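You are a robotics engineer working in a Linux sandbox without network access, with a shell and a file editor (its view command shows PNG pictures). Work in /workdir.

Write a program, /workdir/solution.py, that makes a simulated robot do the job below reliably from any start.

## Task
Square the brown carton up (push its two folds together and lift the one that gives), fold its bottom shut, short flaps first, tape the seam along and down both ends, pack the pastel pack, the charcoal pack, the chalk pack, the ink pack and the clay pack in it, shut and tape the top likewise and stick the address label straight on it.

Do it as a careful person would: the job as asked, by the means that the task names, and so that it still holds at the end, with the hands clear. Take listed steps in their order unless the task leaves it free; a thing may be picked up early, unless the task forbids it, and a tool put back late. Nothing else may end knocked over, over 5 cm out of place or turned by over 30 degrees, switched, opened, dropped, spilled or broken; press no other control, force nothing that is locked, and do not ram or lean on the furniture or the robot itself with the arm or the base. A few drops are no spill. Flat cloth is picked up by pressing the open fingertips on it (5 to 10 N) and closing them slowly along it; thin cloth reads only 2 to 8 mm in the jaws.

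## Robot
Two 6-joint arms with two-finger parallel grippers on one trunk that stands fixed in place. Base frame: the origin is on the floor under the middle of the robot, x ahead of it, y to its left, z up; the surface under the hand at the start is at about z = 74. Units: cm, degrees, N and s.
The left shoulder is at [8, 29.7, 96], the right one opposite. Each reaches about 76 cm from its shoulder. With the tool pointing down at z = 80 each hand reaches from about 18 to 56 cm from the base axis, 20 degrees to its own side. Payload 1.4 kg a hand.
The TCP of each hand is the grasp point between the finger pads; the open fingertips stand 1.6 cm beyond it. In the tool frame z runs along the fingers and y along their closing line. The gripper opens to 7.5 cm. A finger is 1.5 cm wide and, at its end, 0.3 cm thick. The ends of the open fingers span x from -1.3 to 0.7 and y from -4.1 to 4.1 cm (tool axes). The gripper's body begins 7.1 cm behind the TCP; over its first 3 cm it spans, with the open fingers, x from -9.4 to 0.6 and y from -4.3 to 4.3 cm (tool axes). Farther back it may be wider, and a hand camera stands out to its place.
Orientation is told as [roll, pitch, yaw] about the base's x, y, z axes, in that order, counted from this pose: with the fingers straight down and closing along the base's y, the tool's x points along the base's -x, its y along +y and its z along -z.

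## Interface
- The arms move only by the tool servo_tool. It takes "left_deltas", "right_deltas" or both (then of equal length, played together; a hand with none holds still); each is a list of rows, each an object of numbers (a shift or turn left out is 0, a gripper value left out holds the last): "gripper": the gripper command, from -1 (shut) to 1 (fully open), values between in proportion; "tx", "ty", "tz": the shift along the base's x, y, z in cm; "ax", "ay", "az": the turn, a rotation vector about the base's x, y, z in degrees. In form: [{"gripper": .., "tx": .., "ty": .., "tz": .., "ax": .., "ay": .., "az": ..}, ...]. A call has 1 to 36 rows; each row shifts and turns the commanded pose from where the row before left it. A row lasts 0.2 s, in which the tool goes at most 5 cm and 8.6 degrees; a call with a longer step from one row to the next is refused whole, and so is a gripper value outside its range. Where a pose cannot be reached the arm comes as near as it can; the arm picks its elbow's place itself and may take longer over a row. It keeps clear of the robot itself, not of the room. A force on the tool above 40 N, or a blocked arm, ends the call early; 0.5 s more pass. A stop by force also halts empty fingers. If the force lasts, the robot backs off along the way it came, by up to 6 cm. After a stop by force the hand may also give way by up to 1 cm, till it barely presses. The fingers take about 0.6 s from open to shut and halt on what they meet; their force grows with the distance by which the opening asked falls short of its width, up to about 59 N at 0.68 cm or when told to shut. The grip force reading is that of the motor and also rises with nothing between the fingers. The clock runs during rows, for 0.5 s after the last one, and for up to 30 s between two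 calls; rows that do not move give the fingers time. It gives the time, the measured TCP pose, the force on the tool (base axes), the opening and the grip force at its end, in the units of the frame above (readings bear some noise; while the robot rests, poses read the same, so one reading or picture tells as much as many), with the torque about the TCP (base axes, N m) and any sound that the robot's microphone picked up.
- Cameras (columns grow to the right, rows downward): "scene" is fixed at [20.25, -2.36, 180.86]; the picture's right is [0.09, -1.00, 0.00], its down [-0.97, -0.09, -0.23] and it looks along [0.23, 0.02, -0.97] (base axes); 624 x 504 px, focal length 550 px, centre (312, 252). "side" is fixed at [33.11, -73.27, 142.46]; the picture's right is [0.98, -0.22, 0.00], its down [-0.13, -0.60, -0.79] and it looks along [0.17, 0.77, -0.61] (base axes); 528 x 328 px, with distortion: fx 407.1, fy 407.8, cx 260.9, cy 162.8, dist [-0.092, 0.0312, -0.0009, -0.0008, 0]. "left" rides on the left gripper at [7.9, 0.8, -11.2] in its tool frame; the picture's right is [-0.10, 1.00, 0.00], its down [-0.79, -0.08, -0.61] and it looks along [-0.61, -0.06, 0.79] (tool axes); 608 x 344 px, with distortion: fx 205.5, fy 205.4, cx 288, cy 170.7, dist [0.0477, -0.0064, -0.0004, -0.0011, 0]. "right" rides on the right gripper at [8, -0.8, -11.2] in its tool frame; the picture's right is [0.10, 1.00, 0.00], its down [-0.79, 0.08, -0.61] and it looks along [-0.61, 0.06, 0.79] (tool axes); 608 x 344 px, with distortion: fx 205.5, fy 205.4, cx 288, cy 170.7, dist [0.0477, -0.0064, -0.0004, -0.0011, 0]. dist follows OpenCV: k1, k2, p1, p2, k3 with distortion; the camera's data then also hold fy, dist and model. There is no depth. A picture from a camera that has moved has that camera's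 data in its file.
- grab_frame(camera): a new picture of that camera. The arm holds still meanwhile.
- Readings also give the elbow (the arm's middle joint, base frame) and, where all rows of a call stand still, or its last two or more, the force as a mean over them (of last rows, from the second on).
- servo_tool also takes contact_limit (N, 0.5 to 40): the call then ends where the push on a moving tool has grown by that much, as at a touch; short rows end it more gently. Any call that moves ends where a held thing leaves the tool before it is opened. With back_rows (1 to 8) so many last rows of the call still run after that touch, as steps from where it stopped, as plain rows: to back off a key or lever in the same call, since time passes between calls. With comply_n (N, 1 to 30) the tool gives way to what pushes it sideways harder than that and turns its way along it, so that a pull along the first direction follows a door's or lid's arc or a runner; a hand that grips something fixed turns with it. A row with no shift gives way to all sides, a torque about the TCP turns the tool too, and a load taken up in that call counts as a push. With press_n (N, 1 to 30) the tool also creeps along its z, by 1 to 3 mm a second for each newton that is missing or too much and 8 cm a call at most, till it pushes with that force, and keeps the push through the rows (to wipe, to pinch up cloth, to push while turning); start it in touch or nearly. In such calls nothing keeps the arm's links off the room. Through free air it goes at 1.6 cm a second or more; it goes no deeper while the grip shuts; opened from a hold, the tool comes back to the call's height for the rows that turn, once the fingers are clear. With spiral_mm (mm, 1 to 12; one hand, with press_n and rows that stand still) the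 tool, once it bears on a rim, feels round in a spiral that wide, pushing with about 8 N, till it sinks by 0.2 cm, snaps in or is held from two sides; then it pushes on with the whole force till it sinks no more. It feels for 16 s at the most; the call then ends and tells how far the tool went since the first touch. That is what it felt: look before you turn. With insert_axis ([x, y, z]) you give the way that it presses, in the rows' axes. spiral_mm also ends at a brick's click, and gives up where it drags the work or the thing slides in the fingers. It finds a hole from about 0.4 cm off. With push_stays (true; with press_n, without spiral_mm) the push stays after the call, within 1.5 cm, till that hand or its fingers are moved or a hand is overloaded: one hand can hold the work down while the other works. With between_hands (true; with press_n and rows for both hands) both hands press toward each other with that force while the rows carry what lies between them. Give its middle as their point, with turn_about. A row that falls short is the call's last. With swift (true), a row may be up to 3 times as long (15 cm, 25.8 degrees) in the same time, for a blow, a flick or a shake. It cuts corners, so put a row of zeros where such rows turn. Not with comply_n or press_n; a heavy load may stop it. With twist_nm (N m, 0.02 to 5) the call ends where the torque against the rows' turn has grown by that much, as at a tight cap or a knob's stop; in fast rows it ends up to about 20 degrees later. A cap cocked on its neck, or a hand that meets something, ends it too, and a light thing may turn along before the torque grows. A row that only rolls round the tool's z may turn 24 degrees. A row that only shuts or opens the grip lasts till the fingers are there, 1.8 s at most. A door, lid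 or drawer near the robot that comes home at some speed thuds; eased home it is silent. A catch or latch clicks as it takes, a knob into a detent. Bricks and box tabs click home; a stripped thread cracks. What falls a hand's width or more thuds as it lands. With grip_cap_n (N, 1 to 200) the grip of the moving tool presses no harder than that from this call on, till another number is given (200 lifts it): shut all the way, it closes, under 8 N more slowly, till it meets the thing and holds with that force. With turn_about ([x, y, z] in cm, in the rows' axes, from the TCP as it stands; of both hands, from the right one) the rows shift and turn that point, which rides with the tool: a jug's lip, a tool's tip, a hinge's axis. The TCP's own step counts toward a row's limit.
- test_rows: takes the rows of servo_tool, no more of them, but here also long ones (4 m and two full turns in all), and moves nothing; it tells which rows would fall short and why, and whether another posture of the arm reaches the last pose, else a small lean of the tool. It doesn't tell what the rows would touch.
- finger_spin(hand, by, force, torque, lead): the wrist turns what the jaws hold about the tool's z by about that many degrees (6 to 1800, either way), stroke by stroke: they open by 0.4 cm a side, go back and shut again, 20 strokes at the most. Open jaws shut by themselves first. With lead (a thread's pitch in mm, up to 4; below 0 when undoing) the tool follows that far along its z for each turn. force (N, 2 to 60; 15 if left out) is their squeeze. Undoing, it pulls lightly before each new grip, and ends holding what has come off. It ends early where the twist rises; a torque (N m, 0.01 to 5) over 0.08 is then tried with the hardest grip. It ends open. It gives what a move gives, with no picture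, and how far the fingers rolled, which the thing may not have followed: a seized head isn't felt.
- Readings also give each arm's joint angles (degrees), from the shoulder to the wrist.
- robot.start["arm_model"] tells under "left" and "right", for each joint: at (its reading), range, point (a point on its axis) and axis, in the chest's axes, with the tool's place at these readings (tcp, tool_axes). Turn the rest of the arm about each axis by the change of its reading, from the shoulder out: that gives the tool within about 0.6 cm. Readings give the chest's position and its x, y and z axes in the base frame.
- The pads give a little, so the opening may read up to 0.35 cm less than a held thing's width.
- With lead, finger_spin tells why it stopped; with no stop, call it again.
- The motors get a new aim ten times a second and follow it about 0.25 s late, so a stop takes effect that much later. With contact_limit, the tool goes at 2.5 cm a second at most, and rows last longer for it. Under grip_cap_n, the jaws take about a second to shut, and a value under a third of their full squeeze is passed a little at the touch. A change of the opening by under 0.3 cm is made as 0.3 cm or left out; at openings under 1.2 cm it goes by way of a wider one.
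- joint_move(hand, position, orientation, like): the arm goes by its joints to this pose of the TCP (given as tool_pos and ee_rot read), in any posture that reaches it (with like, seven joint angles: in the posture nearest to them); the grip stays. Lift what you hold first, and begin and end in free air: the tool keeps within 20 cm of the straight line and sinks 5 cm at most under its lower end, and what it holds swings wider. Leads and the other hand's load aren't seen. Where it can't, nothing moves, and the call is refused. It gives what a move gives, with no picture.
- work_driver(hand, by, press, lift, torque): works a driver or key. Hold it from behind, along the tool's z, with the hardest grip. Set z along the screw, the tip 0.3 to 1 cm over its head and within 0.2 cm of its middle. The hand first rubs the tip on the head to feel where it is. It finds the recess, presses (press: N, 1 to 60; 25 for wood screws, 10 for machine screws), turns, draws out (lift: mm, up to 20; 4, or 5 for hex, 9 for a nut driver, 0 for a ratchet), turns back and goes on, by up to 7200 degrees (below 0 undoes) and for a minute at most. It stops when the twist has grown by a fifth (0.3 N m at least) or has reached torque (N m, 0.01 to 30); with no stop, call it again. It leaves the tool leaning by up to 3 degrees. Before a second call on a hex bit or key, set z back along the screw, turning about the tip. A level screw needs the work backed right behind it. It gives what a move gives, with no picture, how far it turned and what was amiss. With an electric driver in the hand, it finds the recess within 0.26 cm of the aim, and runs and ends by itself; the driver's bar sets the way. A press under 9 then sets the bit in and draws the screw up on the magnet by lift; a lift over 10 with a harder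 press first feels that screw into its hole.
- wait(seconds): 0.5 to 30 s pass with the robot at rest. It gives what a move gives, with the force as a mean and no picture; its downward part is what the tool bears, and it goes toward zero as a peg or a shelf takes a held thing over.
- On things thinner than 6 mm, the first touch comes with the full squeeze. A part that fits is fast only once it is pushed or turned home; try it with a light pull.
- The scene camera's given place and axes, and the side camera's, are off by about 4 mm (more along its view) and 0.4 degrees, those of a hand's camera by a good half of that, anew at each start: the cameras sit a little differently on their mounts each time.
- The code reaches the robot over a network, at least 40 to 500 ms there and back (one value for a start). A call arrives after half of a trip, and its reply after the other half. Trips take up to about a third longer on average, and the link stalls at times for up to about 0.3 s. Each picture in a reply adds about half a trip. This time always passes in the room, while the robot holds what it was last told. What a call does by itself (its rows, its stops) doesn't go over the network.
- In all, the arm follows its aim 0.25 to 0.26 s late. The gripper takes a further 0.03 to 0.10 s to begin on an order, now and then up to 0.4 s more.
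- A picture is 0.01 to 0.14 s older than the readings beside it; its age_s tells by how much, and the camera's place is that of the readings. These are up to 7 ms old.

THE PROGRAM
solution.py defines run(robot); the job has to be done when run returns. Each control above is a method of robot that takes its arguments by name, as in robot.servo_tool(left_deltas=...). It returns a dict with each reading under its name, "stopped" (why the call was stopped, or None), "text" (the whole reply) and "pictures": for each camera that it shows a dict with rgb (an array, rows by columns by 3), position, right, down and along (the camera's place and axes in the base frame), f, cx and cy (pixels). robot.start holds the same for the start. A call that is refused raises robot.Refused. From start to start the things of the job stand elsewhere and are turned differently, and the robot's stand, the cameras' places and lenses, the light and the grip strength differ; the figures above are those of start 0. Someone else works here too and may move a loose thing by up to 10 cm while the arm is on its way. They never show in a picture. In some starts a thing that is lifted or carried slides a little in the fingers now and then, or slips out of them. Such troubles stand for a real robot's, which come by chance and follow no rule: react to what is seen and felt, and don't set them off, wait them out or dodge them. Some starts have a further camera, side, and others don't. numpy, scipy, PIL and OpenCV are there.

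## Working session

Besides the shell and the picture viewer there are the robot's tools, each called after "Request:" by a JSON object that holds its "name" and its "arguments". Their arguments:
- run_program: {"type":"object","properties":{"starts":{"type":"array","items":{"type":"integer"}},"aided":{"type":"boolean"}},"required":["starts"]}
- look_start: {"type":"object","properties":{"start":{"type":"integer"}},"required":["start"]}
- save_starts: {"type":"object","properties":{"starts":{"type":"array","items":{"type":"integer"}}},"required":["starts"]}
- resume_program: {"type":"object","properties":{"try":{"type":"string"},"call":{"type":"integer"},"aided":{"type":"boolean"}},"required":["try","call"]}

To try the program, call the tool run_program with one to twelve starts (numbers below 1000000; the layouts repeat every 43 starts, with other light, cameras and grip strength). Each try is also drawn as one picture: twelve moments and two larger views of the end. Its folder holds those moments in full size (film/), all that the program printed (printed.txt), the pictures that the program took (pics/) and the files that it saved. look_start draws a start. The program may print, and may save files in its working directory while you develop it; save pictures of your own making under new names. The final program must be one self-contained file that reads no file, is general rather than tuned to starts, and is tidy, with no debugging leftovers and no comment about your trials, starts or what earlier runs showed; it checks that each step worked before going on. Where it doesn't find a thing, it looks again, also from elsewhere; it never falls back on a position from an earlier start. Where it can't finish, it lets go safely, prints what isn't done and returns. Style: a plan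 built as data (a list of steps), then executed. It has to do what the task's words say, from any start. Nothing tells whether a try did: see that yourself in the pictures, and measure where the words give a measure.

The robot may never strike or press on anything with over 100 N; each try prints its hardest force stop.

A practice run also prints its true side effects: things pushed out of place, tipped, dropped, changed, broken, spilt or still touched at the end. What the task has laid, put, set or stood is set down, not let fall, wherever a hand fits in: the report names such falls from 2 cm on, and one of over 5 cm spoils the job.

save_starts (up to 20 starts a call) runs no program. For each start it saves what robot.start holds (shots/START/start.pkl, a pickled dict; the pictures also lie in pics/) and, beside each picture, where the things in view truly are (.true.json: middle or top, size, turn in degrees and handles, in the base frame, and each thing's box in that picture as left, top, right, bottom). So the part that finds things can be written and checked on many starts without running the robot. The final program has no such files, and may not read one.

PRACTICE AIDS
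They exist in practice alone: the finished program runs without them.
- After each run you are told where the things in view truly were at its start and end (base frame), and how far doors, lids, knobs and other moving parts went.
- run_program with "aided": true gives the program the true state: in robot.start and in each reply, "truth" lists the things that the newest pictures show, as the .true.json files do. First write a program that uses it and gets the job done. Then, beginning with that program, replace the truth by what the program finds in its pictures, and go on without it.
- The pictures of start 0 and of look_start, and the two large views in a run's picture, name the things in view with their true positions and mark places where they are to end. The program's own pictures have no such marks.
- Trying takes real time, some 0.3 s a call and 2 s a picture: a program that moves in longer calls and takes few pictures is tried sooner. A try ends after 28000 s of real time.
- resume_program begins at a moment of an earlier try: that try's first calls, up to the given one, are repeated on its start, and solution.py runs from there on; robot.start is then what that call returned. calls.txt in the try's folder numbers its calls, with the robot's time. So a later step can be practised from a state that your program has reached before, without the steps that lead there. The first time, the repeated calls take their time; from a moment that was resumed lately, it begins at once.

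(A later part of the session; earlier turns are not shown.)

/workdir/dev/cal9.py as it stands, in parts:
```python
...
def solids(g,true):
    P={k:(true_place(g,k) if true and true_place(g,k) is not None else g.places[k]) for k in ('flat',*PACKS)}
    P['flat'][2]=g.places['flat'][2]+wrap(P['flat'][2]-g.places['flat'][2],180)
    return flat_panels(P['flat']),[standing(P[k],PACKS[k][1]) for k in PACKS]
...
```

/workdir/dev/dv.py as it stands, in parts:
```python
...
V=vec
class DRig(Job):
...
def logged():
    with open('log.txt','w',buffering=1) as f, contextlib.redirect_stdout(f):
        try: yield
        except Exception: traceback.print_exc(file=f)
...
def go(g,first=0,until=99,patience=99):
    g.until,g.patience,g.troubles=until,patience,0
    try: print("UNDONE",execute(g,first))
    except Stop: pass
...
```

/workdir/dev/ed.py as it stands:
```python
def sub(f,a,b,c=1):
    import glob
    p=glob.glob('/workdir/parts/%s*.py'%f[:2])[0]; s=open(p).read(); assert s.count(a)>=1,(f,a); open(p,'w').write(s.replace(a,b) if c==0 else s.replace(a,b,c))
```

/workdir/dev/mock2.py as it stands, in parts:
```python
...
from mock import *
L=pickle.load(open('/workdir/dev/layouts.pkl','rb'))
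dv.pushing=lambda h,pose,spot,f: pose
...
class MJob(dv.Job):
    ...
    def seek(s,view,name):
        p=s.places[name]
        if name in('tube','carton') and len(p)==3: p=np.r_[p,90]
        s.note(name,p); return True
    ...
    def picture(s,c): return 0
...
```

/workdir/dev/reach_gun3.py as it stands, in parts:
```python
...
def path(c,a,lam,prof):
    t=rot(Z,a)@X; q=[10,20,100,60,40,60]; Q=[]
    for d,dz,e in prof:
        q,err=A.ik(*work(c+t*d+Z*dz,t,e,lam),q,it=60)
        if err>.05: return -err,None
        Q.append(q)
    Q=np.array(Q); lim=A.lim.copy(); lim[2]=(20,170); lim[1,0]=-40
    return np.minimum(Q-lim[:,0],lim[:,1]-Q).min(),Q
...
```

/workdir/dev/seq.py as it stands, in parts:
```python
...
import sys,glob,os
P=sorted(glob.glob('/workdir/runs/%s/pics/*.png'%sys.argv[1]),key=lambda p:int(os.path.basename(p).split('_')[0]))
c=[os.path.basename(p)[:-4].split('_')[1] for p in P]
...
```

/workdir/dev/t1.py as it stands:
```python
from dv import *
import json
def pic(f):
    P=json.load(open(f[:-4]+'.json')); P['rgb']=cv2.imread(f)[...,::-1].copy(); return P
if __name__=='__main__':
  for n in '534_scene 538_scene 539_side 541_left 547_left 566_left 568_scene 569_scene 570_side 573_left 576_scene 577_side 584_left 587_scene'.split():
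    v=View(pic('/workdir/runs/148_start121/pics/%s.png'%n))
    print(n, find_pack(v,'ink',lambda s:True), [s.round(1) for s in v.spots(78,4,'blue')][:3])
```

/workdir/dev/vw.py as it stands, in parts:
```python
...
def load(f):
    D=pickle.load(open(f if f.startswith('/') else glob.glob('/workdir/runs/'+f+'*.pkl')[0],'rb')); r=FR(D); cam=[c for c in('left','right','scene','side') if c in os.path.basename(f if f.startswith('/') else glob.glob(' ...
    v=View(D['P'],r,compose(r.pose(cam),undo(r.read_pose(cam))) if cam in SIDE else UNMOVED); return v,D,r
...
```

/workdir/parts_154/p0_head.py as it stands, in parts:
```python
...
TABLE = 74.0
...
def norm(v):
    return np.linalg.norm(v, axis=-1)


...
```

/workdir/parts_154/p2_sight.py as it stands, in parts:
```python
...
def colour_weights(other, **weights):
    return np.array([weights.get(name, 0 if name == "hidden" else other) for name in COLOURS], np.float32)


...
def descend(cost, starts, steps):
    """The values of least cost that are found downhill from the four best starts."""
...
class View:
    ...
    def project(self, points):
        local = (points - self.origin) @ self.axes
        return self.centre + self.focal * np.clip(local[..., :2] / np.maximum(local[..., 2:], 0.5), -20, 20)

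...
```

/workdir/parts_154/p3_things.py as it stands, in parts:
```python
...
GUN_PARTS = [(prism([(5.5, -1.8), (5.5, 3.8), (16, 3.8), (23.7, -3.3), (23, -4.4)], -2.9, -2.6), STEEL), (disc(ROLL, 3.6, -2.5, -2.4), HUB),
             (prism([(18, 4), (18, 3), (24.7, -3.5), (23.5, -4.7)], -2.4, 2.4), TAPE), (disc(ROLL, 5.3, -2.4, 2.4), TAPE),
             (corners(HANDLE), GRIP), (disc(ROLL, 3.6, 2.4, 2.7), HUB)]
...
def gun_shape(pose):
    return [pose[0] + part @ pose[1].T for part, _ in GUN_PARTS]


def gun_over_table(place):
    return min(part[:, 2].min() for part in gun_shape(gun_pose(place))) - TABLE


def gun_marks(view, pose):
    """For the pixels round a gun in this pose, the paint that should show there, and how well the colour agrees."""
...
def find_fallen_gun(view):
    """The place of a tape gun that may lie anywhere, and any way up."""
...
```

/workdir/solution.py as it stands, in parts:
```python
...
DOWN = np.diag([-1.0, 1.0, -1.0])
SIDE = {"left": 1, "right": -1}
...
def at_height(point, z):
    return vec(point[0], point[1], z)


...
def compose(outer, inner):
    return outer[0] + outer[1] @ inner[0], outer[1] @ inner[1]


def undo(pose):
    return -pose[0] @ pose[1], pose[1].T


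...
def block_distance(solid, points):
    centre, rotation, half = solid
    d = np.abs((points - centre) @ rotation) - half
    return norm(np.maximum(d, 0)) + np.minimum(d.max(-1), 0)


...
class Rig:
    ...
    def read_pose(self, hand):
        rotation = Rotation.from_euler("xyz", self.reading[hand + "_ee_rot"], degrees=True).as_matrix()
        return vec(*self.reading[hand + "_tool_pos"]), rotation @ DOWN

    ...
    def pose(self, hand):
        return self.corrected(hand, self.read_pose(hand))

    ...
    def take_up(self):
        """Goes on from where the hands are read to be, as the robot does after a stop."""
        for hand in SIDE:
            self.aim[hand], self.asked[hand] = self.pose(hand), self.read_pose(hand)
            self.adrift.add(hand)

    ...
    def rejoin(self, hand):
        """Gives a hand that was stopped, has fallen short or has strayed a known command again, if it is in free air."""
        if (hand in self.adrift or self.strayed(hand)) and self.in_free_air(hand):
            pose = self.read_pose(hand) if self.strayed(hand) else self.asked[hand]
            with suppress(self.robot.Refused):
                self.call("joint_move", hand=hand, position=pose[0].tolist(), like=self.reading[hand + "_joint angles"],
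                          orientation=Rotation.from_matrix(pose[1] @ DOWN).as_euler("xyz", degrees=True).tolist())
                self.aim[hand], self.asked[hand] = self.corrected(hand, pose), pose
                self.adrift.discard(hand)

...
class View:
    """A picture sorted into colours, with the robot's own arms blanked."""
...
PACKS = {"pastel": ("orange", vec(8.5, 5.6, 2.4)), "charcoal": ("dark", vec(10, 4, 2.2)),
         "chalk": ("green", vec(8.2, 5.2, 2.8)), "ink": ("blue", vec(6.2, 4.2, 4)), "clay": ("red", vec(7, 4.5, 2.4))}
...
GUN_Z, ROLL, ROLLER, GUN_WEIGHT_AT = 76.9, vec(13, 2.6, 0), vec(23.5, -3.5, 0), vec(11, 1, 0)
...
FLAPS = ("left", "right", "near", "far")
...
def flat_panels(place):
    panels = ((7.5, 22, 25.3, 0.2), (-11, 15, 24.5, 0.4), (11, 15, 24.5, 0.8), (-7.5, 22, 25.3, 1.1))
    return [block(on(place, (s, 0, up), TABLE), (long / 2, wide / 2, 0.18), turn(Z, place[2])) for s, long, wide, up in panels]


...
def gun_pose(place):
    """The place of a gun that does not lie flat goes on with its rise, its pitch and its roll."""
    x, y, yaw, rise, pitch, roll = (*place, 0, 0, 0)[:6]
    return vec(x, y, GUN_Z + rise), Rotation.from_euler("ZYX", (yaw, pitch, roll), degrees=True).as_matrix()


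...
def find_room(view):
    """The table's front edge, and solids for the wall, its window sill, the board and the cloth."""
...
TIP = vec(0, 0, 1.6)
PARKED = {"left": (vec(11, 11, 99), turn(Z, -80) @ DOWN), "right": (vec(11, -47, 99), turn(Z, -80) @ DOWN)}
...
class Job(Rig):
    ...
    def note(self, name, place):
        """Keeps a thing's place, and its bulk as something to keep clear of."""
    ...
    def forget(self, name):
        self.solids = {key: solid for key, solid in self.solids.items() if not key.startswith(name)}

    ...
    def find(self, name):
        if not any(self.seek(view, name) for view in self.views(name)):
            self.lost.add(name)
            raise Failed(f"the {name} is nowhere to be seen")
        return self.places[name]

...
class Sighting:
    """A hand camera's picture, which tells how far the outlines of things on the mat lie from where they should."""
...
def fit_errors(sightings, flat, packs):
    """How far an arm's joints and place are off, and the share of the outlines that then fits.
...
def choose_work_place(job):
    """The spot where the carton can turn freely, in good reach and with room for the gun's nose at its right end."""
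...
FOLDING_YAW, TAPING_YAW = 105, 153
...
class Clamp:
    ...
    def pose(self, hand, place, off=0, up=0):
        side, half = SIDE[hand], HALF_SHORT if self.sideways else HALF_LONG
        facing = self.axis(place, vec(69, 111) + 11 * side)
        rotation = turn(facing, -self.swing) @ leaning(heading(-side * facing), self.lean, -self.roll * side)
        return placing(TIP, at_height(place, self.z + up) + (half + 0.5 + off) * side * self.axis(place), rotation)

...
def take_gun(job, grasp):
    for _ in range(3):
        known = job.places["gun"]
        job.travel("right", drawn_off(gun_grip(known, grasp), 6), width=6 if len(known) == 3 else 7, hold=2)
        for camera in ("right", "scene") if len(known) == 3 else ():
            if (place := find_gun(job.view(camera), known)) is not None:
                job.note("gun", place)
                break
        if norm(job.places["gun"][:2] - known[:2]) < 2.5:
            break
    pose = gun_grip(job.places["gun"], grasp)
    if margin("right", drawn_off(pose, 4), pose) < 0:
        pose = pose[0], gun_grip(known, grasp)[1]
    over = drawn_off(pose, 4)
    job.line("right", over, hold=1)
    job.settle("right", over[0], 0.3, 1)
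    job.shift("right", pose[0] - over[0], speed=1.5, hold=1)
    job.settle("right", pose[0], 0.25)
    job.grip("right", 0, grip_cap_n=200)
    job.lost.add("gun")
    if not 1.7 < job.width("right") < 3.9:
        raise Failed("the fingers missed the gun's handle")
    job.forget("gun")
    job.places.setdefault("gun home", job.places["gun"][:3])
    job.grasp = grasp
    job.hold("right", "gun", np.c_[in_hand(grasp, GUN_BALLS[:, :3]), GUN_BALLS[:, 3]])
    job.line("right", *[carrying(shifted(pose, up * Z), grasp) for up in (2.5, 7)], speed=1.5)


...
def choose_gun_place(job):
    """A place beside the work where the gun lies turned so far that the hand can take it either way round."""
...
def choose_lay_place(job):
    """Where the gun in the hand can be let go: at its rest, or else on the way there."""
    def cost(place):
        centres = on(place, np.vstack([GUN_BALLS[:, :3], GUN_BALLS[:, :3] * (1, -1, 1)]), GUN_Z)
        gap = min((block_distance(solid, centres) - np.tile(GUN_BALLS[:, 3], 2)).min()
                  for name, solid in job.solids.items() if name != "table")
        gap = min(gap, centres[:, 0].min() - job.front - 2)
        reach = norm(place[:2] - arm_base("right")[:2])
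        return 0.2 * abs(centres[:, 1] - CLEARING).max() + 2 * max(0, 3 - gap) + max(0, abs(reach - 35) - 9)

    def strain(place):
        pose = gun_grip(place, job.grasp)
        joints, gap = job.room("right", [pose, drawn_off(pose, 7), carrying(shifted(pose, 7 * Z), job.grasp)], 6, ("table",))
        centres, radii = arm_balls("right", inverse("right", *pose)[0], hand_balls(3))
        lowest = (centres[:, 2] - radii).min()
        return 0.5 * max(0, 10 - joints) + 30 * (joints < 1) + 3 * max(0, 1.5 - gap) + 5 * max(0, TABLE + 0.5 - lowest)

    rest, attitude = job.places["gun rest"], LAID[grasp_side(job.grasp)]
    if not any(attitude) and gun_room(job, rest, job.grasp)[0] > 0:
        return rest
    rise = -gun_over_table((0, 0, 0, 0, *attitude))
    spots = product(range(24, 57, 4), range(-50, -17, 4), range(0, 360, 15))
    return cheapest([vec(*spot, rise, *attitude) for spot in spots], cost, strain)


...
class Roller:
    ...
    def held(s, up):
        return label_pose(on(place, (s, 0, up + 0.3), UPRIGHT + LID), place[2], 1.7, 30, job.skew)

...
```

```bash
cd /workdir/dev; cat > e.py <<'E'
from ed import sub
sub('p7','''def choose_grasp(job):
    """The grasp for the gun as it lies, if there is one."""
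''','''def pinches_cloth(job, pose):
    """Whether fingers that shut at a pose may take the cloth along, while the gun's roll lies free of it."""
    (point, rotation), tips = gun_pose(job.places["gun"]), pose[0] + (TIP + np.array([4 * Y, -4 * Y])) @ pose[1].T
    return block_distance(job.solids["cloth"], tips).min() < 1.2 < block_distance(job.solids["cloth"], (point + rotation @ ROLL) - 3 * Z)


def choose_grasp(job, wary):
    """The grasp for the gun as it lies, if there is one; a wary one keeps off the cloth."""
''')
sub('p7','''        return 0.3 * max(0, 12 - joints) + 4 * max(0, -gap) + 3 * abs(pose[1][2, 1]) if joints > 1 and gap > -0.7 else np.inf
''','''        if joints < 1 or gap < -0.7 or wary and pinches_cloth(job, pose):
            return np.inf
        return 0.3 * max(0, 12 - joints) + 4 * max(0, -gap) + 3 * abs(pose[1][2, 1])
''')
sub('p7','''    for _ in range(6):
        if not job.held["right"] and (grasp := choose_grasp(job)):
''','''    for tried in range(7):
        if not job.held["right"] and (grasp := choose_grasp(job, wary=tried < 2 and job.failures < 3)):
''')
sub('p7','''def pinches_cloth(job, pose):
    """Whether fingers that shut at a pose may take the cloth along, while the gun's roll lies free of it."""
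    (point, rotation), tips = gun_pose(job.places["gun"]), pose[0] + (TIP + np.array([4 * Y, -4 * Y])) @ pose[1].T
    return block_distance(job.solids["cloth"], tips).min() < 1.2 < block_distance(job.solids["cloth"], (point + rotation @ ROLL) - 3 * Z)
''','''def pinches_cloth(job, pose):
    """Whether fingers that shut at a pose may take the cloth along, while the gun's roll lies free of it."""
    cloth, (point, rotation) = job.solids["cloth"], gun_pose(job.places["gun"])
    tips, roll = pose[0] + (TIP + np.array([4 * Y, -4 * Y])) @ pose[1].T, at_height(point + rotation @ ROLL, GUN_Z)
    return block_distance(cloth, tips).min() < 1.2 and block_distance(cloth, roll) > 2
''')
sub('p9','''with four tries for each step''','''with six tries for each step''')
sub('p9','''job.failures = tries[number]''','''job.failures = min(tries[number], 3)''')
sub('p9','''if tries[number] < 4:''','''if tries[number] < 6:''')
E
python3 e.py; grep -n "choose_grasp\|failures" ../parts/*.py mock2.py | cut -c1-170; grep -n "def cheapest" -A14 ../parts/*.py; cat > fell.py <<'E'
import sys,os; sys.path.insert(0,'/workdir/dev')
from dv import *
from t1 import pic
def campose(P): return V(*P['position']),Rotation.from_matrix(np.array([P[n] for n in('right','down','along')]).T).as_matrix()
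def rebuild(robot,run,flaps):
    g=DRig(robot); P=g.picture('right'); mount=compose(undo(g.read_pose('right')),campose(P)); real=g.reading
    def fake(h,pose): g.reading={**g.reading,h+'_tool_pos':list(pose[0]),h+'_ee_rot':Rotation.from_matrix(pose[1]@DOWN).as_euler('xyz',degrees=True),h+'_width':0}
    for h in SIDE: fake(h,PARKED[h])
    D='/workdir/runs/%s/pics/'%run; view=View(pic(D+'004_scene.png'),g); g.front,solids=find_room(view); g.solids.update(solids); g.truth={}
    for n in('flat','label','gun',*PACKS): g.seek(view,n)
    g.forget('things'); g.work=choose_work_place(g); S=[]
    for f in sorted(glob.glob(D+'0[2-4]*_right.png'))[:8]:
        P=pic(f); fake('right',compose(campose(P),undo(mount))); S.append(Sighting('right',g.read_pose('right'),View(P,g)))
    e,fit=fit_errors(S,flat_panels(g.places['flat']),[g.solids[n] for n in PACKS if n in g.solids]); print('errors',e,fit,'cloth',g.solids['cloth'][0],g.solids['cloth'][2],'front',g.front)
    g.errors['right']=e; g.places['gun rest']=choose_gun_place(g); g.places['gun home']=g.places['gun'][:3]; g.reading=real; g.take_up()
    g.forget('gun'); g.lost.add('gun'); g.flaps=dict(zip(FLAPS,flaps)); g.note('carton',V(*g.work,TAPING_YAW,90)); g.find('carton')
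    return g
def shirt(g):
    for c in('scene','right'): g.picture(c)
    t=g.truth.get('yellow t-shirt'); print('SHIRT',t and {k:v for k,v in t.items() if k!='box'})
def run(robot):
    with logged():
        n=os.path.basename(os.getcwd()).split('start')[1]
        g=rebuild(robot,'154_start'+n,(90,90,53,53) if n=='42' else (90,)*4); shirt(g)
        try: go(g,13,13,patience=3)
        finally: shirt(g)
E
cp fell.py ../solution.py
```

```text
../parts/p4_job.py:36:        self.failures, self.off_across, self.lost, self.facing = 0, 0, set(), "up"
../parts/p4_job.py:106:        return 0 if expected or PACKS[name][0] != "dark" else max(0.18 - 0.09 * self.failures, 0)
../parts/p4_job.py:120:            place = find_label(view, least=0.88 - 0.15 * self.failures)
../parts/p6_flaps.py:178:    if bender.angle < 135 and job.failures < 3:
../parts/p7_tape.py:52:    return len(place) == 3 and joints > 0 and gap > (0.5 if job.failures else -1)
../parts/p7_tape.py:62:def choose_grasp(job, wary):
../parts/p7_tape.py:196:        if not job.held["right"] and (grasp := choose_grasp(job, wary=tried < 2 and job.failures < 3)):
../parts/p7_tape.py:320:    if not job.failures and job.moved("carton", 2.2):
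../parts/p8_packs.py:40:    return next((grasp for grasp in grasps if grasp_room(job, name, place, grasp) > 0.3 * job.failures), None)
../parts/p9_plan.py:186:        job.failures = min(tries[number], 3)
../parts/p5_square.py:37:def cheapest(options, cost, further):
../parts/p5_square.py-38-    """The option with the least sum of two costs; the further one is slow, and worked out only where it can matter."""
../parts/p5_square.py-39-    best, least = None, np.inf
../parts/p5_square.py-40-    for value, option in sorted(((cost(option), option) for option in options), key=lambda item: item[0]):
../parts/p5_square.py-41-        if value < least and (total := value + further(option)) < least:
../parts/p5_square.py-42-            best, least = option, total
../parts/p5_square.py-43-    return best
../parts/p5_square.py-44-
../parts/p5_square.py-45-
../parts/p5_square.py-46-def choose_flat_place(job, *ignore):
../parts/p5_square.py-47-    """The place where the flat carton lies clear of the other things, with room for the hands at both its folds."""
../parts/p5_square.py-48-    def cost(place):
../parts/p5_square.py-49-        outline = np.vstack([footprint(place, (37.5, wide)) for wide in (12, 25)])
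../parts/p5_square.py-50-        return (0.15 * norm((place - job.places["flat"]) * (1, 1, 0.3)) + 0.1 * norm((place - (job.work[0], 0, 90)) * (1, 0.7, 0.5))
../parts/p5_square.py-51-                + max(0, job.front + 11 - place[0]) + 3 * max(0, 1.5 - job.gap(outline, "carton", "body", *ignore, *PACKS))
```

Request:
{"name": "resume_program", "arguments": {"try": "154_start42", "call": 227, "aided": true}}

```text
start 42: the program ran to its end; ended at 579 s after 73 calls; force stops 0; side effects: parcel gun is still touched; picture: runs/155_start42/film.png
truly, at the start (base frame, cm): brown carton middle [40.5, 5.5, 74.2], turned -90.0 degrees; pastel pack middle [36.3, 25.0, 75.2], turned -20.0 degrees; brown carton inside top [36.0, 5.5, 81.8], turned -90.0 degrees; charcoal pack middle [56.8, 38.9, 75.1], turned -94.0 degrees; chalk pack middle [56.0, 21.2, 75.4], turned 121.0 degrees; ink pack middle [50.0, 30.9, 76.0], turned 44.0 degrees; clay pack middle [58.3, 11.4, 75.2], turned 160.0 degrees; address label middle [64.5, -21.0, 81.5], turned -90.0 degrees; brown carton back bottom flap middle [31.6, -9.5, 75.1], turned to 0.0 degrees (shut 90.0, open 0.0); brown carton front bottom flap middle [31.6, 5.5, 74.2], turned to 0.0 degrees (shut 90.0, open 0.0); brown carton back wall middle [40.5, -9.5, 75.1], turned to 178.0 degrees (shut 90.0, open 0.0); brown carton left bottom flap middle [32.0, 9.0, 74.8], turned to 0.0 degrees (shut 90.0, open 0.0); brown carton left wall middle [40.5, 9.0, 74.8], turned to 2.0 degrees (shut 90.0, open 0.0); brown carton back top flap middle [49.4, -9.5, 75.1], turned to 0.0 degrees (shut 90.0, open 0.0); brown carton left top flap middle [49.0, 9.0, 74.8], turned to 0.0 degrees (shut 90.0, open 0.0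); brown carton front top flap middle [49.4, 5.5, 74.2], turned to 0.0 degrees (shut 90.0, open 0.0)
truly, at the end (base frame, cm): brown carton middle [43.8, 8.6, 86.6], turned 157.0 degrees; pastel pack middle [36.3, 25.0, 75.2], turned -20.0 degrees; brown carton inside top [40.8, 1.5, 91.1], turned 157.0 degrees; charcoal pack middle [56.8, 38.9, 75.1], turned -94.0 degrees; chalk pack middle [56.2, 21.4, 75.4], turned 122.0 degrees; ink pack middle [50.0, 30.9, 76.0], turned 44.0 degrees; clay pack middle [58.3, 11.4, 75.2], turned 160.0 degrees; address label middle [64.5, -21.0, 81.5], turned -90.0 degrees; red tape gun middle [40.3, -25.3, 78.9], turned -34.0 degrees; brown carton back top flap middle [37.4, -5.3, 77.8], turned to 1.5 degrees (shut 90.0, open 0.0); brown carton back wall middle [37.4, -5.4, 86.6], turned to 92.1 degrees (shut 90.0, open 0.0); brown carton back bottom flap middle [38.5, -2.5, 94.0], turned to 53.3 degrees (shut 90.0, open 0.0); brown carton right wall middle [30.2, 5.9, 86.6], turned to 87.9 degrees (shut 90.0, open 0.0); brown carton left top flap middle [50.9, -2.7, 78.2], turned to 0.2 degrees (shut 90.0, open 0.0); brown carton left wall middle [50.9, -2.7, 86.6], turned to 87.9 degrees (shut 90.0, open 0.0); brown carton left bottom flap middle [47.4, -1.1, 91.2], turned to 92.0 degrees (shut 90.0, open 0.0)
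truly, parts that move: brown carton back bottom flap turns from 90 (shut) to 0 (open) degrees: 0 at the start, -0.3 to 90.5 on the way, 53.3 at the end; brown carton front bottom flap turns from 90 (shut) to 0 (open) degrees: 0 at the start, -13.5 to 90.5 on the way, 53.3 at the end; brown carton back wall turns from 90 (shut) to 0 (open) degrees: 178 at the start, 45 to 178 on the way, 92.1 at the end; brown carton left bottom flap turns from 90 (shut) to 0 (open) degrees: 0 at the start, 0 to 157.2 on the way, 92 at the end; brown carton left wall turns from 90 (shut) to 0 (open) degrees: 2 at the start, 2 to 135 on the way, 87.9 at the end; brown carton back top flap turns from 90 (shut) to 0 (open) degrees: 0 at the start, -1.8 to 3.1 on the way, 1.5 at the end; brown carton left top flap turns from 90 (shut) to 0 (open) degrees: 0 at the start, 0 to 0.2 on the way, 0.2 at the end; brown carton front top flap turns from 90 (shut) to 0 (open) degrees: 0 at the start, -0.4 to 1.5 on the way, 0.8 at the end
```

```bash
cd /workdir; cut -c1-260 runs/155_start42/log.txt
```

```text
[1 t415] seek flat [40.6 -1.9 89.8] err None
[1 t415] seek label [ 64.5 -21.   -0.4] err None
[1 t415] seek gun [ 33.  -31.4   1.5] err None
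[1 t415] seek pastel [36.6 25.  70.2] err None
[1 t415] seek charcoal [56.8 39.2 -3.9] err None
[1 t415] seek chalk [ 56.3  21.3 211.2] err None
[1 t415] seek ink [ 50.3  31.1 133.5] err None
[1 t415] seek clay [ 58.6  11.5 248.8] err None
errors [-0.65  0.42  0.25  1.42 -2.12 -3.09  0.88 -0.26  0.28] 0.8823529411764706 cloth [ 48.37 -47.2   76.  ] [8.53 4.61 3.  ] front 22.68501284154846
[2 t415] seek carton [ 40.5   1.8 156.   88.8] err [-0.1  0.2 -1. ] shear 90 bb53 fb53 rb93
SHIRT None
===== 13 lay the gun down
[5 t415] seek gun [ 50.6 -42.5 156.8  -0.7  -4.  181.4] true [ 50.9 -42.4  -0.8] 157.0 tilt 176
[5 t415] rejoin right [0. 0. 0.] [0. 0. 0.] 
[8 t438] dragged [ 39.7 -35.   79.9] [-0.2  0.3 -0.2] [ 0.  0. -1.] 
[11 t443] seek gun [ 47.7 -40.  133.1   0.8   2.8 182.8] 
[16 t453] gun taken 2.2 [3.5 0.  0.8] [0. 0. 1.] [ 1.  0. -0.] [ 0.2 -0.  -0. ] 
[17 t455] lifted 
   route right [17] clearance [0.2 0.7 1.8 3.1 3.6 3.1 3.6 3.5 3.3 3.1 2.9]
[20 t465] gun down [ 32.  -26.  345.    3.8  -6.  -96. ] [-0.5  0.4  0.9] 
   !! [22] stopped in row 3 (right hand): the arm was blocked (hand on something outside); the commanded pose is now the 
[22]  l t468.1 p[10.2 10.1 98.9] e[-0.1  0.2 -0.1] r[ 0.  0. -0.] m12 F[ 0.1 -0.3 -0.2] w7.01
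[22]  r t468.1 p[ 36.3 -27.2  82.3] e[ 0.7 -1.1  1.1] r[1. 3. 1.] m8 F[ 0.6 -2.5 -0.3] w5.98
TROUBLE [22] Failed rest_gun:199 > put_gun:146 > line:281 > follow:278 > play:238
Could not lay the gun down: the move was stopped: stopped in row 3 (right hand): the arm was blocked (hand on something outside); the commanded pose is now the measured one
[27 t478] rejoin right [ 0.3  1.5 -0.6] [ 2.3 -0.5 -2.4] 
===== 13 lay the gun down
[29 t479] seek gun [ 24.5 -29.5  30.1  -0.3  -4.2 174.5] true [ 24.7 -29.9  -1. ] 32.0 tilt 175
[36 t493] gun taken 2.4 [0.  0.  0.3] [-0.3  0.   1. ] [-1.  -0.  -0.3] [ 0.4 -0.9  0.7] 
[37 t495] lifted 
   route right [37] clearance [1.1 2.  3.1 4.3 4.6 4.5 4.4 4.3 4.1 3.3 2.1]
[40 t503] gun down [ 32.  -22.  330.    3.8  -6.  -96. ] [-0.3  0.2  0.4] 
[44 t512] seek gun [ 32.8 -18.  319.    5.4   0.8 -92.4] 
[49 t527] gun taken 0.0 [ 3.5  0.8 -0. ] [ 0.3  1.  -0. ] [ 1.  -0.3 -0. ] [ 0.1  0.2 -0.1] 
TROUBLE [49] Failed rest_gun:197 > take_gun:129
Could not lay the gun down: the fingers missed the gun's handle
[52 t531] rejoin right [ 0.3  0.  -0.8] [ 0.1 -0.   0. ] 
===== 13 lay the gun down
[55 t538] seek gun [ 32.7 -18.  319.2   5.4   0.7 -92.7] 
[60 t552] gun taken 0.0 [ 3.5  0.8 -0. ] [ 0.3  1.  -0. ] [ 1.  -0.3 -0. ] [ 0.2  0.2 -0.1] 
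TROUBLE [60] Failed rest_gun:197 > take_gun:129
Could not lay the gun down: the fingers missed the gun's handle
[63 t556] rejoin right [ 0.2 -0.1 -0.9] [ 0.1 -0.   0. ] 
===== 13 lay the gun down
[66 t564] seek gun [ 32.6 -18.  319.3   4.9  -1.  -92. ] 
[71 t578] gun taken 0.0 [ 3.5  0.8 -0. ] [ 0.3  1.  -0. ] [ 1.  -0.3 -0. ] [0.4 0.3 0. ] 
TROUBLE [71] Failed rest_gun:197 > take_gun:129
the fingers missed the gun's handle
SHIRT {'name': 'yellow t-shirt', 'centre': [48.0, -52.9, 77.1], 'corners': [[39.6, -47.5, 75.1], [49.3, -64.9, 75.1], [60.3, -58.2, 74.2], [48.8, -43.0, 74.6]], 'top_z': 84.5, 'own_corners': [[48.9, -64.6, 74.2], [51.5, -50.9, 74.1], [43.4, -51.8, 74.1], [50.9
```

```bash
cd /workdir/dev; export OMP_NUM_THREADS=1; ls ../runs/155_start42/*.pkl | tr '\n' ' '; cat vw.py; cat > g1.py <<'E'
from dv import *
import vw
ims=[]
for f in sorted(glob.glob('/workdir/runs/155_start42/p*.pkl')):
    d=pickle.load(open(f,'rb')); G=[t for t in d['truth'] or [] if 'gun' in t['name']]
    print(f[-22:],[{k:v for k,v in t.items() if k in('centre','yaw','tilt','handles','foot_top_z','axis')} for t in G])
for n,pl in (('p006',[47.7,-40,133.1,.8,2.8,182.8]),('p007',[24.5,-29.5,30.1,-.3,-4.2,174.5]),('p009',[32.7,-18,319.2,5.4,.7,-92.7])):
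    v=vw.load('155_start42/'+n)[0]; im=cv2.resize(v.rgb[...,::-1],None,fx=3,fy=3,interpolation=cv2.INTER_CUBIC)
    for part in gun_shape(gun_pose(pl)): cv2.polylines(im,[cv2.convexHull((v.project(part)*3+1).astype(np.int32))],True,(0,255,0),1)
    P,R=gun_pose(pl); c=(v.project(P+R@V(9,0,0))*3).astype(int); im=cv2.copyMakeBorder(im,300,300,300,300,0); ims.append(im[c[1]+20:c[1]+580,c[0]+20:c[0]+580])
cv2.imwrite('../v/m.png',np.hstack(ims))
E
python3 g1.py; grep -n "^HANDLE" ../parts/*.py; grep -n "def descend" -A22 ../parts/*.py
```

```text
../runs/155_start42/p001__right.pkl ../runs/155_start42/p002__scene.pkl ../runs/155_start42/p003__scene.pkl ../runs/155_start42/p004__right.pkl ../runs/155_start42/p005_s13_scene.pkl ../runs/155_start42/p006_s13_scene.pkl ../runs/155_start42/p007_s13_scene.pkl ../runs/155_start42/p008_s13_scene.pkl ../runs/155_start42/p009_s13_scene.pkl ../runs/155_start42/p010_s13_scene.pkl ../runs/155_start42/p011_s13_scene.pkl ../runs/155_start42/p012_s13_right.pkl """views of saved pictures"""
from dv import *
import dv
class FR(Rig):
    def __init__(s,D): s.reading=D['r']; s.errors=D['errors']; s.load=dict.fromkeys(SIDE,NO_LOAD)
def load(f):
    D=pickle.load(open(f if f.startswith('/') else glob.glob('/workdir/runs/'+f+'*.pkl')[0],'rb')); r=FR(D); cam=[c for c in('left','right','scene','side') if c in os.path.basename(f if f.startswith('/') else glob.glob('/workdir/runs/'+f+'*.pkl')[0]).split('_')[-1]][0]
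    v=View(D['P'],r,compose(r.pose(cam),undo(r.read_pose(cam))) if cam in SIDE else UNMOVED); return v,D,r
def tc(D):
    T={t['name']:t for t in D['truth']}; g=type('G',(),{'truth':T}); c,yaw,sh,fl=true_carton(g,T); return V(*c[:2],yaw,sh) if c is not None else None
tart42/p001__right.pkl [{'centre': [42.9, -37.2, 76.7], 'yaw': 157.0, 'tilt': 176, 'foot_top_z': [72.7, 80.8], 'handles': [[50.9, -42.4, 76.1]]}]
tart42/p002__scene.pkl [{'centre': [42.9, -37.2, 76.7], 'yaw': 157.0, 'tilt': 176, 'foot_top_z': [72.7, 80.8], 'handles': [[50.9, -42.4, 76.1]]}]
tart42/p003__scene.pkl [{'centre': [42.9, -37.2, 76.7], 'yaw': 157.0, 'tilt': 176, 'foot_top_z': [72.7, 80.8], 'handles': [[50.9, -42.4, 76.1]]}]
tart42/p004__right.pkl [{'centre': [42.9, -37.2, 76.7], 'yaw': 157.0, 'tilt': 176, 'foot_top_z': [72.7, 80.8], 'handles': [[50.9, -42.4, 76.1]]}]
t42/p005_s13_scene.pkl [{'centre': [42.9, -37.2, 76.7], 'yaw': 157.0, 'tilt': 176, 'foot_top_z': [72.7, 80.8], 'handles': [[50.9, -42.4, 76.1]]}]
t42/p006_s13_scene.pkl []
t42/p007_s13_scene.pkl [{'centre': [33.5, -26.5, 76.7], 'yaw': 32.0, 'tilt': 175, 'foot_top_z': [72.3, 81.1], 'handles': [[24.7, -29.9, 75.9]]}]
t42/p008_s13_scene.pkl []
t42/p009_s13_scene.pkl []
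t42/p010_s13_scene.pkl []
t42/p011_s13_scene.pkl [{'centre': [40.3, -25.3, 78.9], 'yaw': -34.0, 'tilt': 90, 'foot_top_z': [67.6, 90.3], 'handles': [[32.6, -20.1, 77.2]]}]
t42/p012_s13_right.pkl [{'centre': [40.3, -25.3, 78.9], 'yaw': -34.0, 'tilt': 90, 'foot_top_z': [67.6, 90.3], 'handles': [[32.6, -20.1, 77.2]]}]
../parts/p3_things.py:9:HANDLE = block((0.3, 0, 0), (6.3, 1.15, 1.6))
../parts/p2_sight.py:53:def descend(cost, starts, steps):
../parts/p2_sight.py-54-    """The values of least cost that are found downhill from the four best starts."""
../parts/p2_sight.py-55-    def refine(values, scale):
../parts/p2_sight.py-56-        simplex = values + scale * np.vstack([np.zeros(len(steps)), np.diag(steps)])
../parts/p2_sight.py-57-        return minimize(cost, values, method="Nelder-Mead", options=dict(initial_simplex=simplex, xatol=0.1 * scale, fatol=1e9)).x
../parts/p2_sight.py-58-
../parts/p2_sight.py-59-    best = min((refine(values, 1) for values in sorted((vec(*start) for start in starts), key=cost)[:4]), key=cost)
../parts/p2_sight.py-60-    return refine(refine(best, 0.5), 0.25)
../parts/p2_sight.py-61-
../parts/p2_sight.py-62-
../parts/p2_sight.py-63-class View:
../parts/p2_sight.py-64-    """A picture sorted into colours, with the robot's own arms blanked."""
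../parts/p2_sight.py-65-
../parts/p2_sight.py-66-    def __init__(self, picture, rig=None, correction=UNMOVED):
../parts/p2_sight.py-67-        rotation = Rotation.from_matrix(np.array([picture[name] for name in ("right", "down", "along")]).T).as_matrix()
../parts/p2_sight.py-68-        self.origin, self.axes = compose(correction, (vec(*picture["position"]), rotation))
../parts/p2_sight.py-69-        self.focal = vec(picture["f"], picture.get("fy", picture["f"]))
../parts/p2_sight.py-70-        self.centre = vec(picture["cx"], picture["cy"])
../parts/p2_sight.py-71-        self.rgb = picture["rgb"]
../parts/p2_sight.py-72-        if "dist" in picture:
../parts/p2_sight.py-73-            matrix = np.array([(self.focal[0], 0, self.centre[0]), (0, self.focal[1], self.centre[1]), (0, 0, 1)])
../parts/p2_sight.py-74-            self.rgb = cv2.undistort(self.rgb, matrix, vec(*picture["dist"]))
../parts/p2_sight.py-75-        self.colours = colour_map(self.rgb)
```

View /workdir/v/m.png

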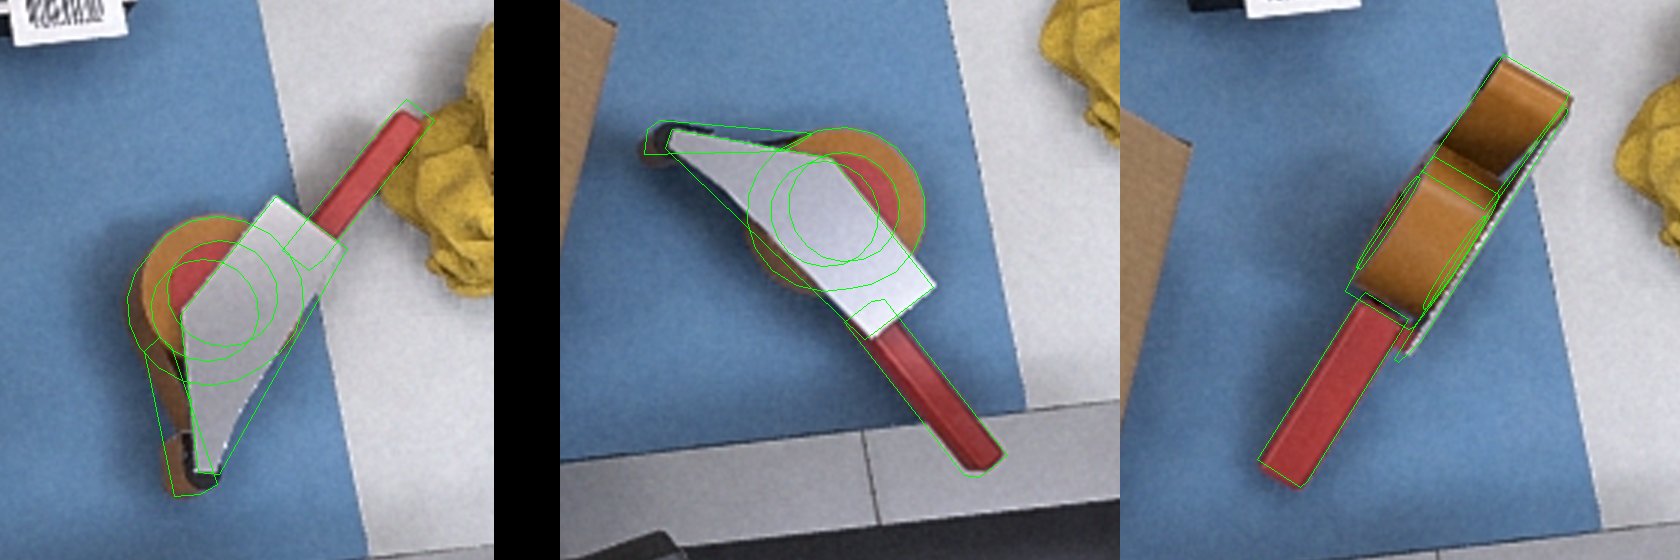

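```bash
cd /workdir/dev; export OMP_NUM_THREADS=1; grep -l find_fallen_gun *.py; cat > g2.py <<'E'
from dv import *
import vw
v=vw.load('155_start42/p009')[0]
def cost(place,worst=-2): return -np.maximum(gun_marks(v,gun_pose(place))[1],worst).sum()+max(15*gun_over_table(place),-100*gun_over_table(place))
for s in ([32.7,-18,319.2,5.4,.7,-92.7],[32.6,-20.1,326,.3,-29,-90]):
    p=descend(cost,[s],(.5,.5,3,1,5,10)); print(p,cost(p),gun_over_table(p),cost(V(*s)),gun_over_table(s))
# catalogue
t=time.time(); seen=set(); out=[]
for log in glob.glob('/workdir/runs/1[2-5]*/log.txt'):
    if not re.search(r'seek gun \[ *(\S+ +){5}\S+ *\]',open(log).read()): continue
    for f in sorted(glob.glob(os.path.dirname(log)+'/p*scene.pkl')):
        d=pickle.load(open(f,'rb')); G=[t for t in d['truth'] or [] if 'gun' in t['name']]
        if G and G[0]['tilt']>12 and np.linalg.norm(V(*d['r']['right_tool_pos'])-G[0]['handles'][0])>9:
            k=(f.split('/')[3],tuple(np.round(G[0]['handles'][0])))
            if k not in seen: seen.add(k); out.append((f,G[0])); print(f[14:],G[0]['handles'][0],G[0]['yaw'],G[0]['tilt'])
pickle.dump(out,open('fallen.pkl','wb')); print(time.time()-t)
E
python3 g2.py
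```

```text
g4.py
[ 32.7  -18.   319.13   5.46   0.83 -92.8 ] -4533.378141604743 0.2281108721837768 -4515.600135702875 0.20667064064161877
[ 32.96 -18.93 323.05   0.81 -28.74 -93.88] -4569.935163985963 -0.27464738357787155 -2918.432863874918 -0.7146703846883184
145_start81/p007_d0_scene.pkl [30.1, -27.4, 76.1] -13.0 176
142_start45/p006_d0_scene.pkl [11.9, -50.4, 75.8] 2.0 174
147_start49/p015_d0_scene.pkl [35.4, -32.5, 87.3] 38.0 90
147_start49/p018_d0_scene.pkl [27.1, -36.4, 77.2] 35.0 90
155_start42/p002__scene.pkl [50.9, -42.4, 76.1] 157.0 176
155_start42/p007_s13_scene.pkl [24.7, -29.9, 75.9] 32.0 175
141_start45/p026_d1_scene.pkl [61.7, -22.0, 82.9] 144.0 90
144_start110/p016_d0_scene.pkl [27.7, -50.9, 77.2] -72.0 90
0.5727548599243164
```

```bash
cd /workdir/dev; export OMP_NUM_THREADS=1; cat > g3.py <<'E'
from dv import *
import vw
from t1 import pic
L=[(f,(G['handles'][0],G['yaw'],G['tilt'])) for f,G in pickle.load(open('fallen.pkl','rb'))]
L+=[(glob.glob('/workdir/runs/155_start42/p%03d*.pkl'%n)[0],([32.6,-20.1,77.2],-34,90) if n>6 else None) for n in(6,8,9,10)]
L+=[('/workdir/runs/154_start%s_scene.png'%n,None) for n in('41/pics/343','41/pics/362','41/pics/374','42/pics/270','42/pics/285')]
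for f,T in L:
    v=vw.load(f)[0] if f.endswith('pkl') else View(pic(f)); t=time.time(); p=find_fallen_gun(v)
    print(f[14:40],None if p is None else p.round(1),'true',T and (V(*T[0])-GUN_Z*Z,*T[1:]),'%.1fs'%(time.time()-t))
E
python3 g3.py; cat > e.py <<'E'
from ed import sub
sub('p3','''def gun_over_table(place):
    return min(part[:, 2].min() for part in gun_shape(gun_pose(place))) - TABLE
''','''def gun_over_table(place, length=np.inf):
    """The height of a gun's lowest point, of those up to a length ahead of its handle."""
    point, rotation = gun_pose(place)
    return point[2] + (GUN_POINTS[GUN_POINTS[:, 0] < length] @ rotation[2]).min() - TABLE
''')
sub('p3','''RED = colour_weights(-1.5''','''GUN_POINTS = np.vstack([part for part, _ in GUN_PARTS])
RED = colour_weights(-1.5''')
sub('p3','''    """The place of a tape gun that may lie anywhere, and any way up."""
    def cost(place, worst=-2):
        height = gun_over_table(place)
        return max(15 * height, -100 * height) - np.maximum(gun_marks(view, gun_pose(place))[1], worst).sum()

    def starts(roll):
        for pitch in (-20, 0, 20):
''','''    """The place of a tape gun that may lie anywhere, and any way up. It cannot balance on its roll, with its rear in the air."""
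    def cost(place, worst=-2):
        unlikely = 20 * max(gun_over_table(place, 8), 0) - 100 * min(gun_over_table(place), 0)
        return unlikely - np.maximum(gun_marks(view, gun_pose(place))[1], worst).sum()

    def starts(roll, pitches=(-20, 0, 20)):
        for pitch in pitches:
''')
sub('p3','''    steps = (1, 1, 6, 2, 10, 20)
''','''    steps, attitudes = (1, 1, 6, 2, 10, 20), [(-90, [-28]), (-90, [0, 20]), (0,), (90,), (180,)]
''')
sub('p3','''starts(roll), steps)], steps) for roll in (-90, 0, 90, 180) if pixels]''','''starts(*each), steps)], steps) for each in attitudes if pixels]''')
E
python3 e.py; echo; python3 g3.py
```

```text
145_start81/p007_d0_scene. [ 30.1 -26.7 344.3   0.3   1.  175.9] true (array([ 30.1, -27.4,  -0.8]), -13.0, 176) 1.9s
142_start45/p006_d0_scene. None true (array([ 11.9, -50.4,  -1.1]), 2.0, 174) 0.0s
147_start49/p015_d0_scene. None true (array([ 35.4, -32.5,  10.4]), 38.0, 90) 0.0s
147_start49/p018_d0_scene. None true (array([ 27.1, -36.4,   0.3]), 35.0, 90) 0.0s
155_start42/p002__scene.pk [ 50.5 -42.5 156.5  -0.7  -4.8 182.3] true (array([ 50.9, -42.4,  -0.8]), 157.0, 176) 1.7s
155_start42/p007_s13_scene [ 24.5 -29.5  30.1  -0.3  -4.2 174.5] true (array([ 24.7, -29.9,  -1. ]), 32.0, 175) 1.8s
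141_start45/p026_d1_scene. [ 61.2 -21.3 144.7   5.1  -0.4 -92.6] true (array([ 61.7, -22. ,   6. ]), 144.0, 90) 1.6s
144_start110/p016_d0_scene None true (array([ 27.7, -50.9,   0.3]), -72.0, 90) 0.0s
155_start42/p006_s13_scene [ 47.7 -40.  133.1   0.8   2.8 182.8] true None 1.6s
155_start42/p008_s13_scene [ 32.8 -18.  319.    5.4   0.8 -92.4] true (array([ 32.6, -20.1,   0.3]), -34, 90) 1.8s
155_start42/p009_s13_scene [ 32.7 -18.  319.2   5.4   0.7 -92.7] true (array([ 32.6, -20.1,   0.3]), -34, 90) 1.7s
155_start42/p010_s13_scene [ 32.6 -18.  319.3   4.9  -1.  -92. ] true (array([ 32.6, -20.1,   0.3]), -34, 90) 1.8s
154_start41/pics/343_scene [ 42.  -47.2 144.   -0.1  -0.4 181.9] true None 1.9s
154_start41/pics/362_scene [ 28.3 -35.9  17.4   0.9 -24.1 -91.6] true None 2.0s
154_start41/pics/374_scene [ 28.6 -35.7  17.5   0.9 -24.8 -92.7] true None 2.0s
154_start42/pics/270_scene [ 48.6 -18.3 235.6   1.  -24.4 -76.6] true None 1.6s
154_start42/pics/285_scene [ 46.1 -21.2 232.9] true None 2.1s

145_start81/p007_d0_scene. [ 30.2 -27.6 346.9  -1.3  -2.8 177.5] true (array([ 30.1, -27.4,  -0.8]), -13.0, 176) 2.4s
142_start45/p006_d0_scene. None true (array([ 11.9, -50.4,  -1.1]), 2.0, 174) 0.0s
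147_start49/p015_d0_scene. None true (array([ 35.4, -32.5,  10.4]), 38.0, 90) 0.0s
147_start49/p018_d0_scene. None true (array([ 27.1, -36.4,   0.3]), 35.0, 90) 0.0s
155_start42/p002__scene.pk [  49.9  -41.4  157.     1.6   -5.6 -177.1] true (array([ 50.9, -42.4,  -0.8]), 157.0, 176) 2.1s
155_start42/p007_s13_scene [ 24.5 -29.7  30.9  -0.5  -3.6 181.1] true (array([ 24.7, -29.9,  -1. ]), 32.0, 175) 2.3s
141_start45/p026_d1_scene. [ 61.  -21.4 144.2   5.3  -0.9 -93.1] true (array([ 61.7, -22. ,   6. ]), 144.0, 90) 2.1s
144_start110/p016_d0_scene None true (array([ 27.7, -50.9,   0.3]), -72.0, 90) 0.0s
155_start42/p006_s13_scene [ 47.6 -39.9 133.    0.5   1.7 183.2] true None 2.2s
155_start42/p008_s13_scene [ 33.  -19.  321.6   0.5 -21.8 -92.7] true (array([ 32.6, -20.1,   0.3]), -34, 90) 2.3s
155_start42/p009_s13_scene [ 33.  -19.  321.9   0.6 -22.3 -92.7] true (array([ 32.6, -20.1,   0.3]), -34, 90) 2.3s
155_start42/p010_s13_scene [ 33.  -19.  321.6   0.7 -19.5 -92.8] true (array([ 32.6, -20.1,   0.3]), -34, 90) 2.3s
154_start41/pics/343_scene [ 41.9 -47.3 143.9  -0.2  -0.7 181.6] true None 2.4s
154_start41/pics/362_scene [ 28.3 -35.3  18.3   1.9 -25.1 -92.8] true None 2.3s
154_start41/pics/374_scene [ 28.6 -35.1  18.3   2.  -25.6 -93.4] true None 2.4s
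154_start42/pics/270_scene [ 48.5 -18.3 234.8   1.1 -26.1 -76.7] true None 1.9s
154_start42/pics/285_scene [ 46.1 -21.2 232.9] true None 2.5s
```

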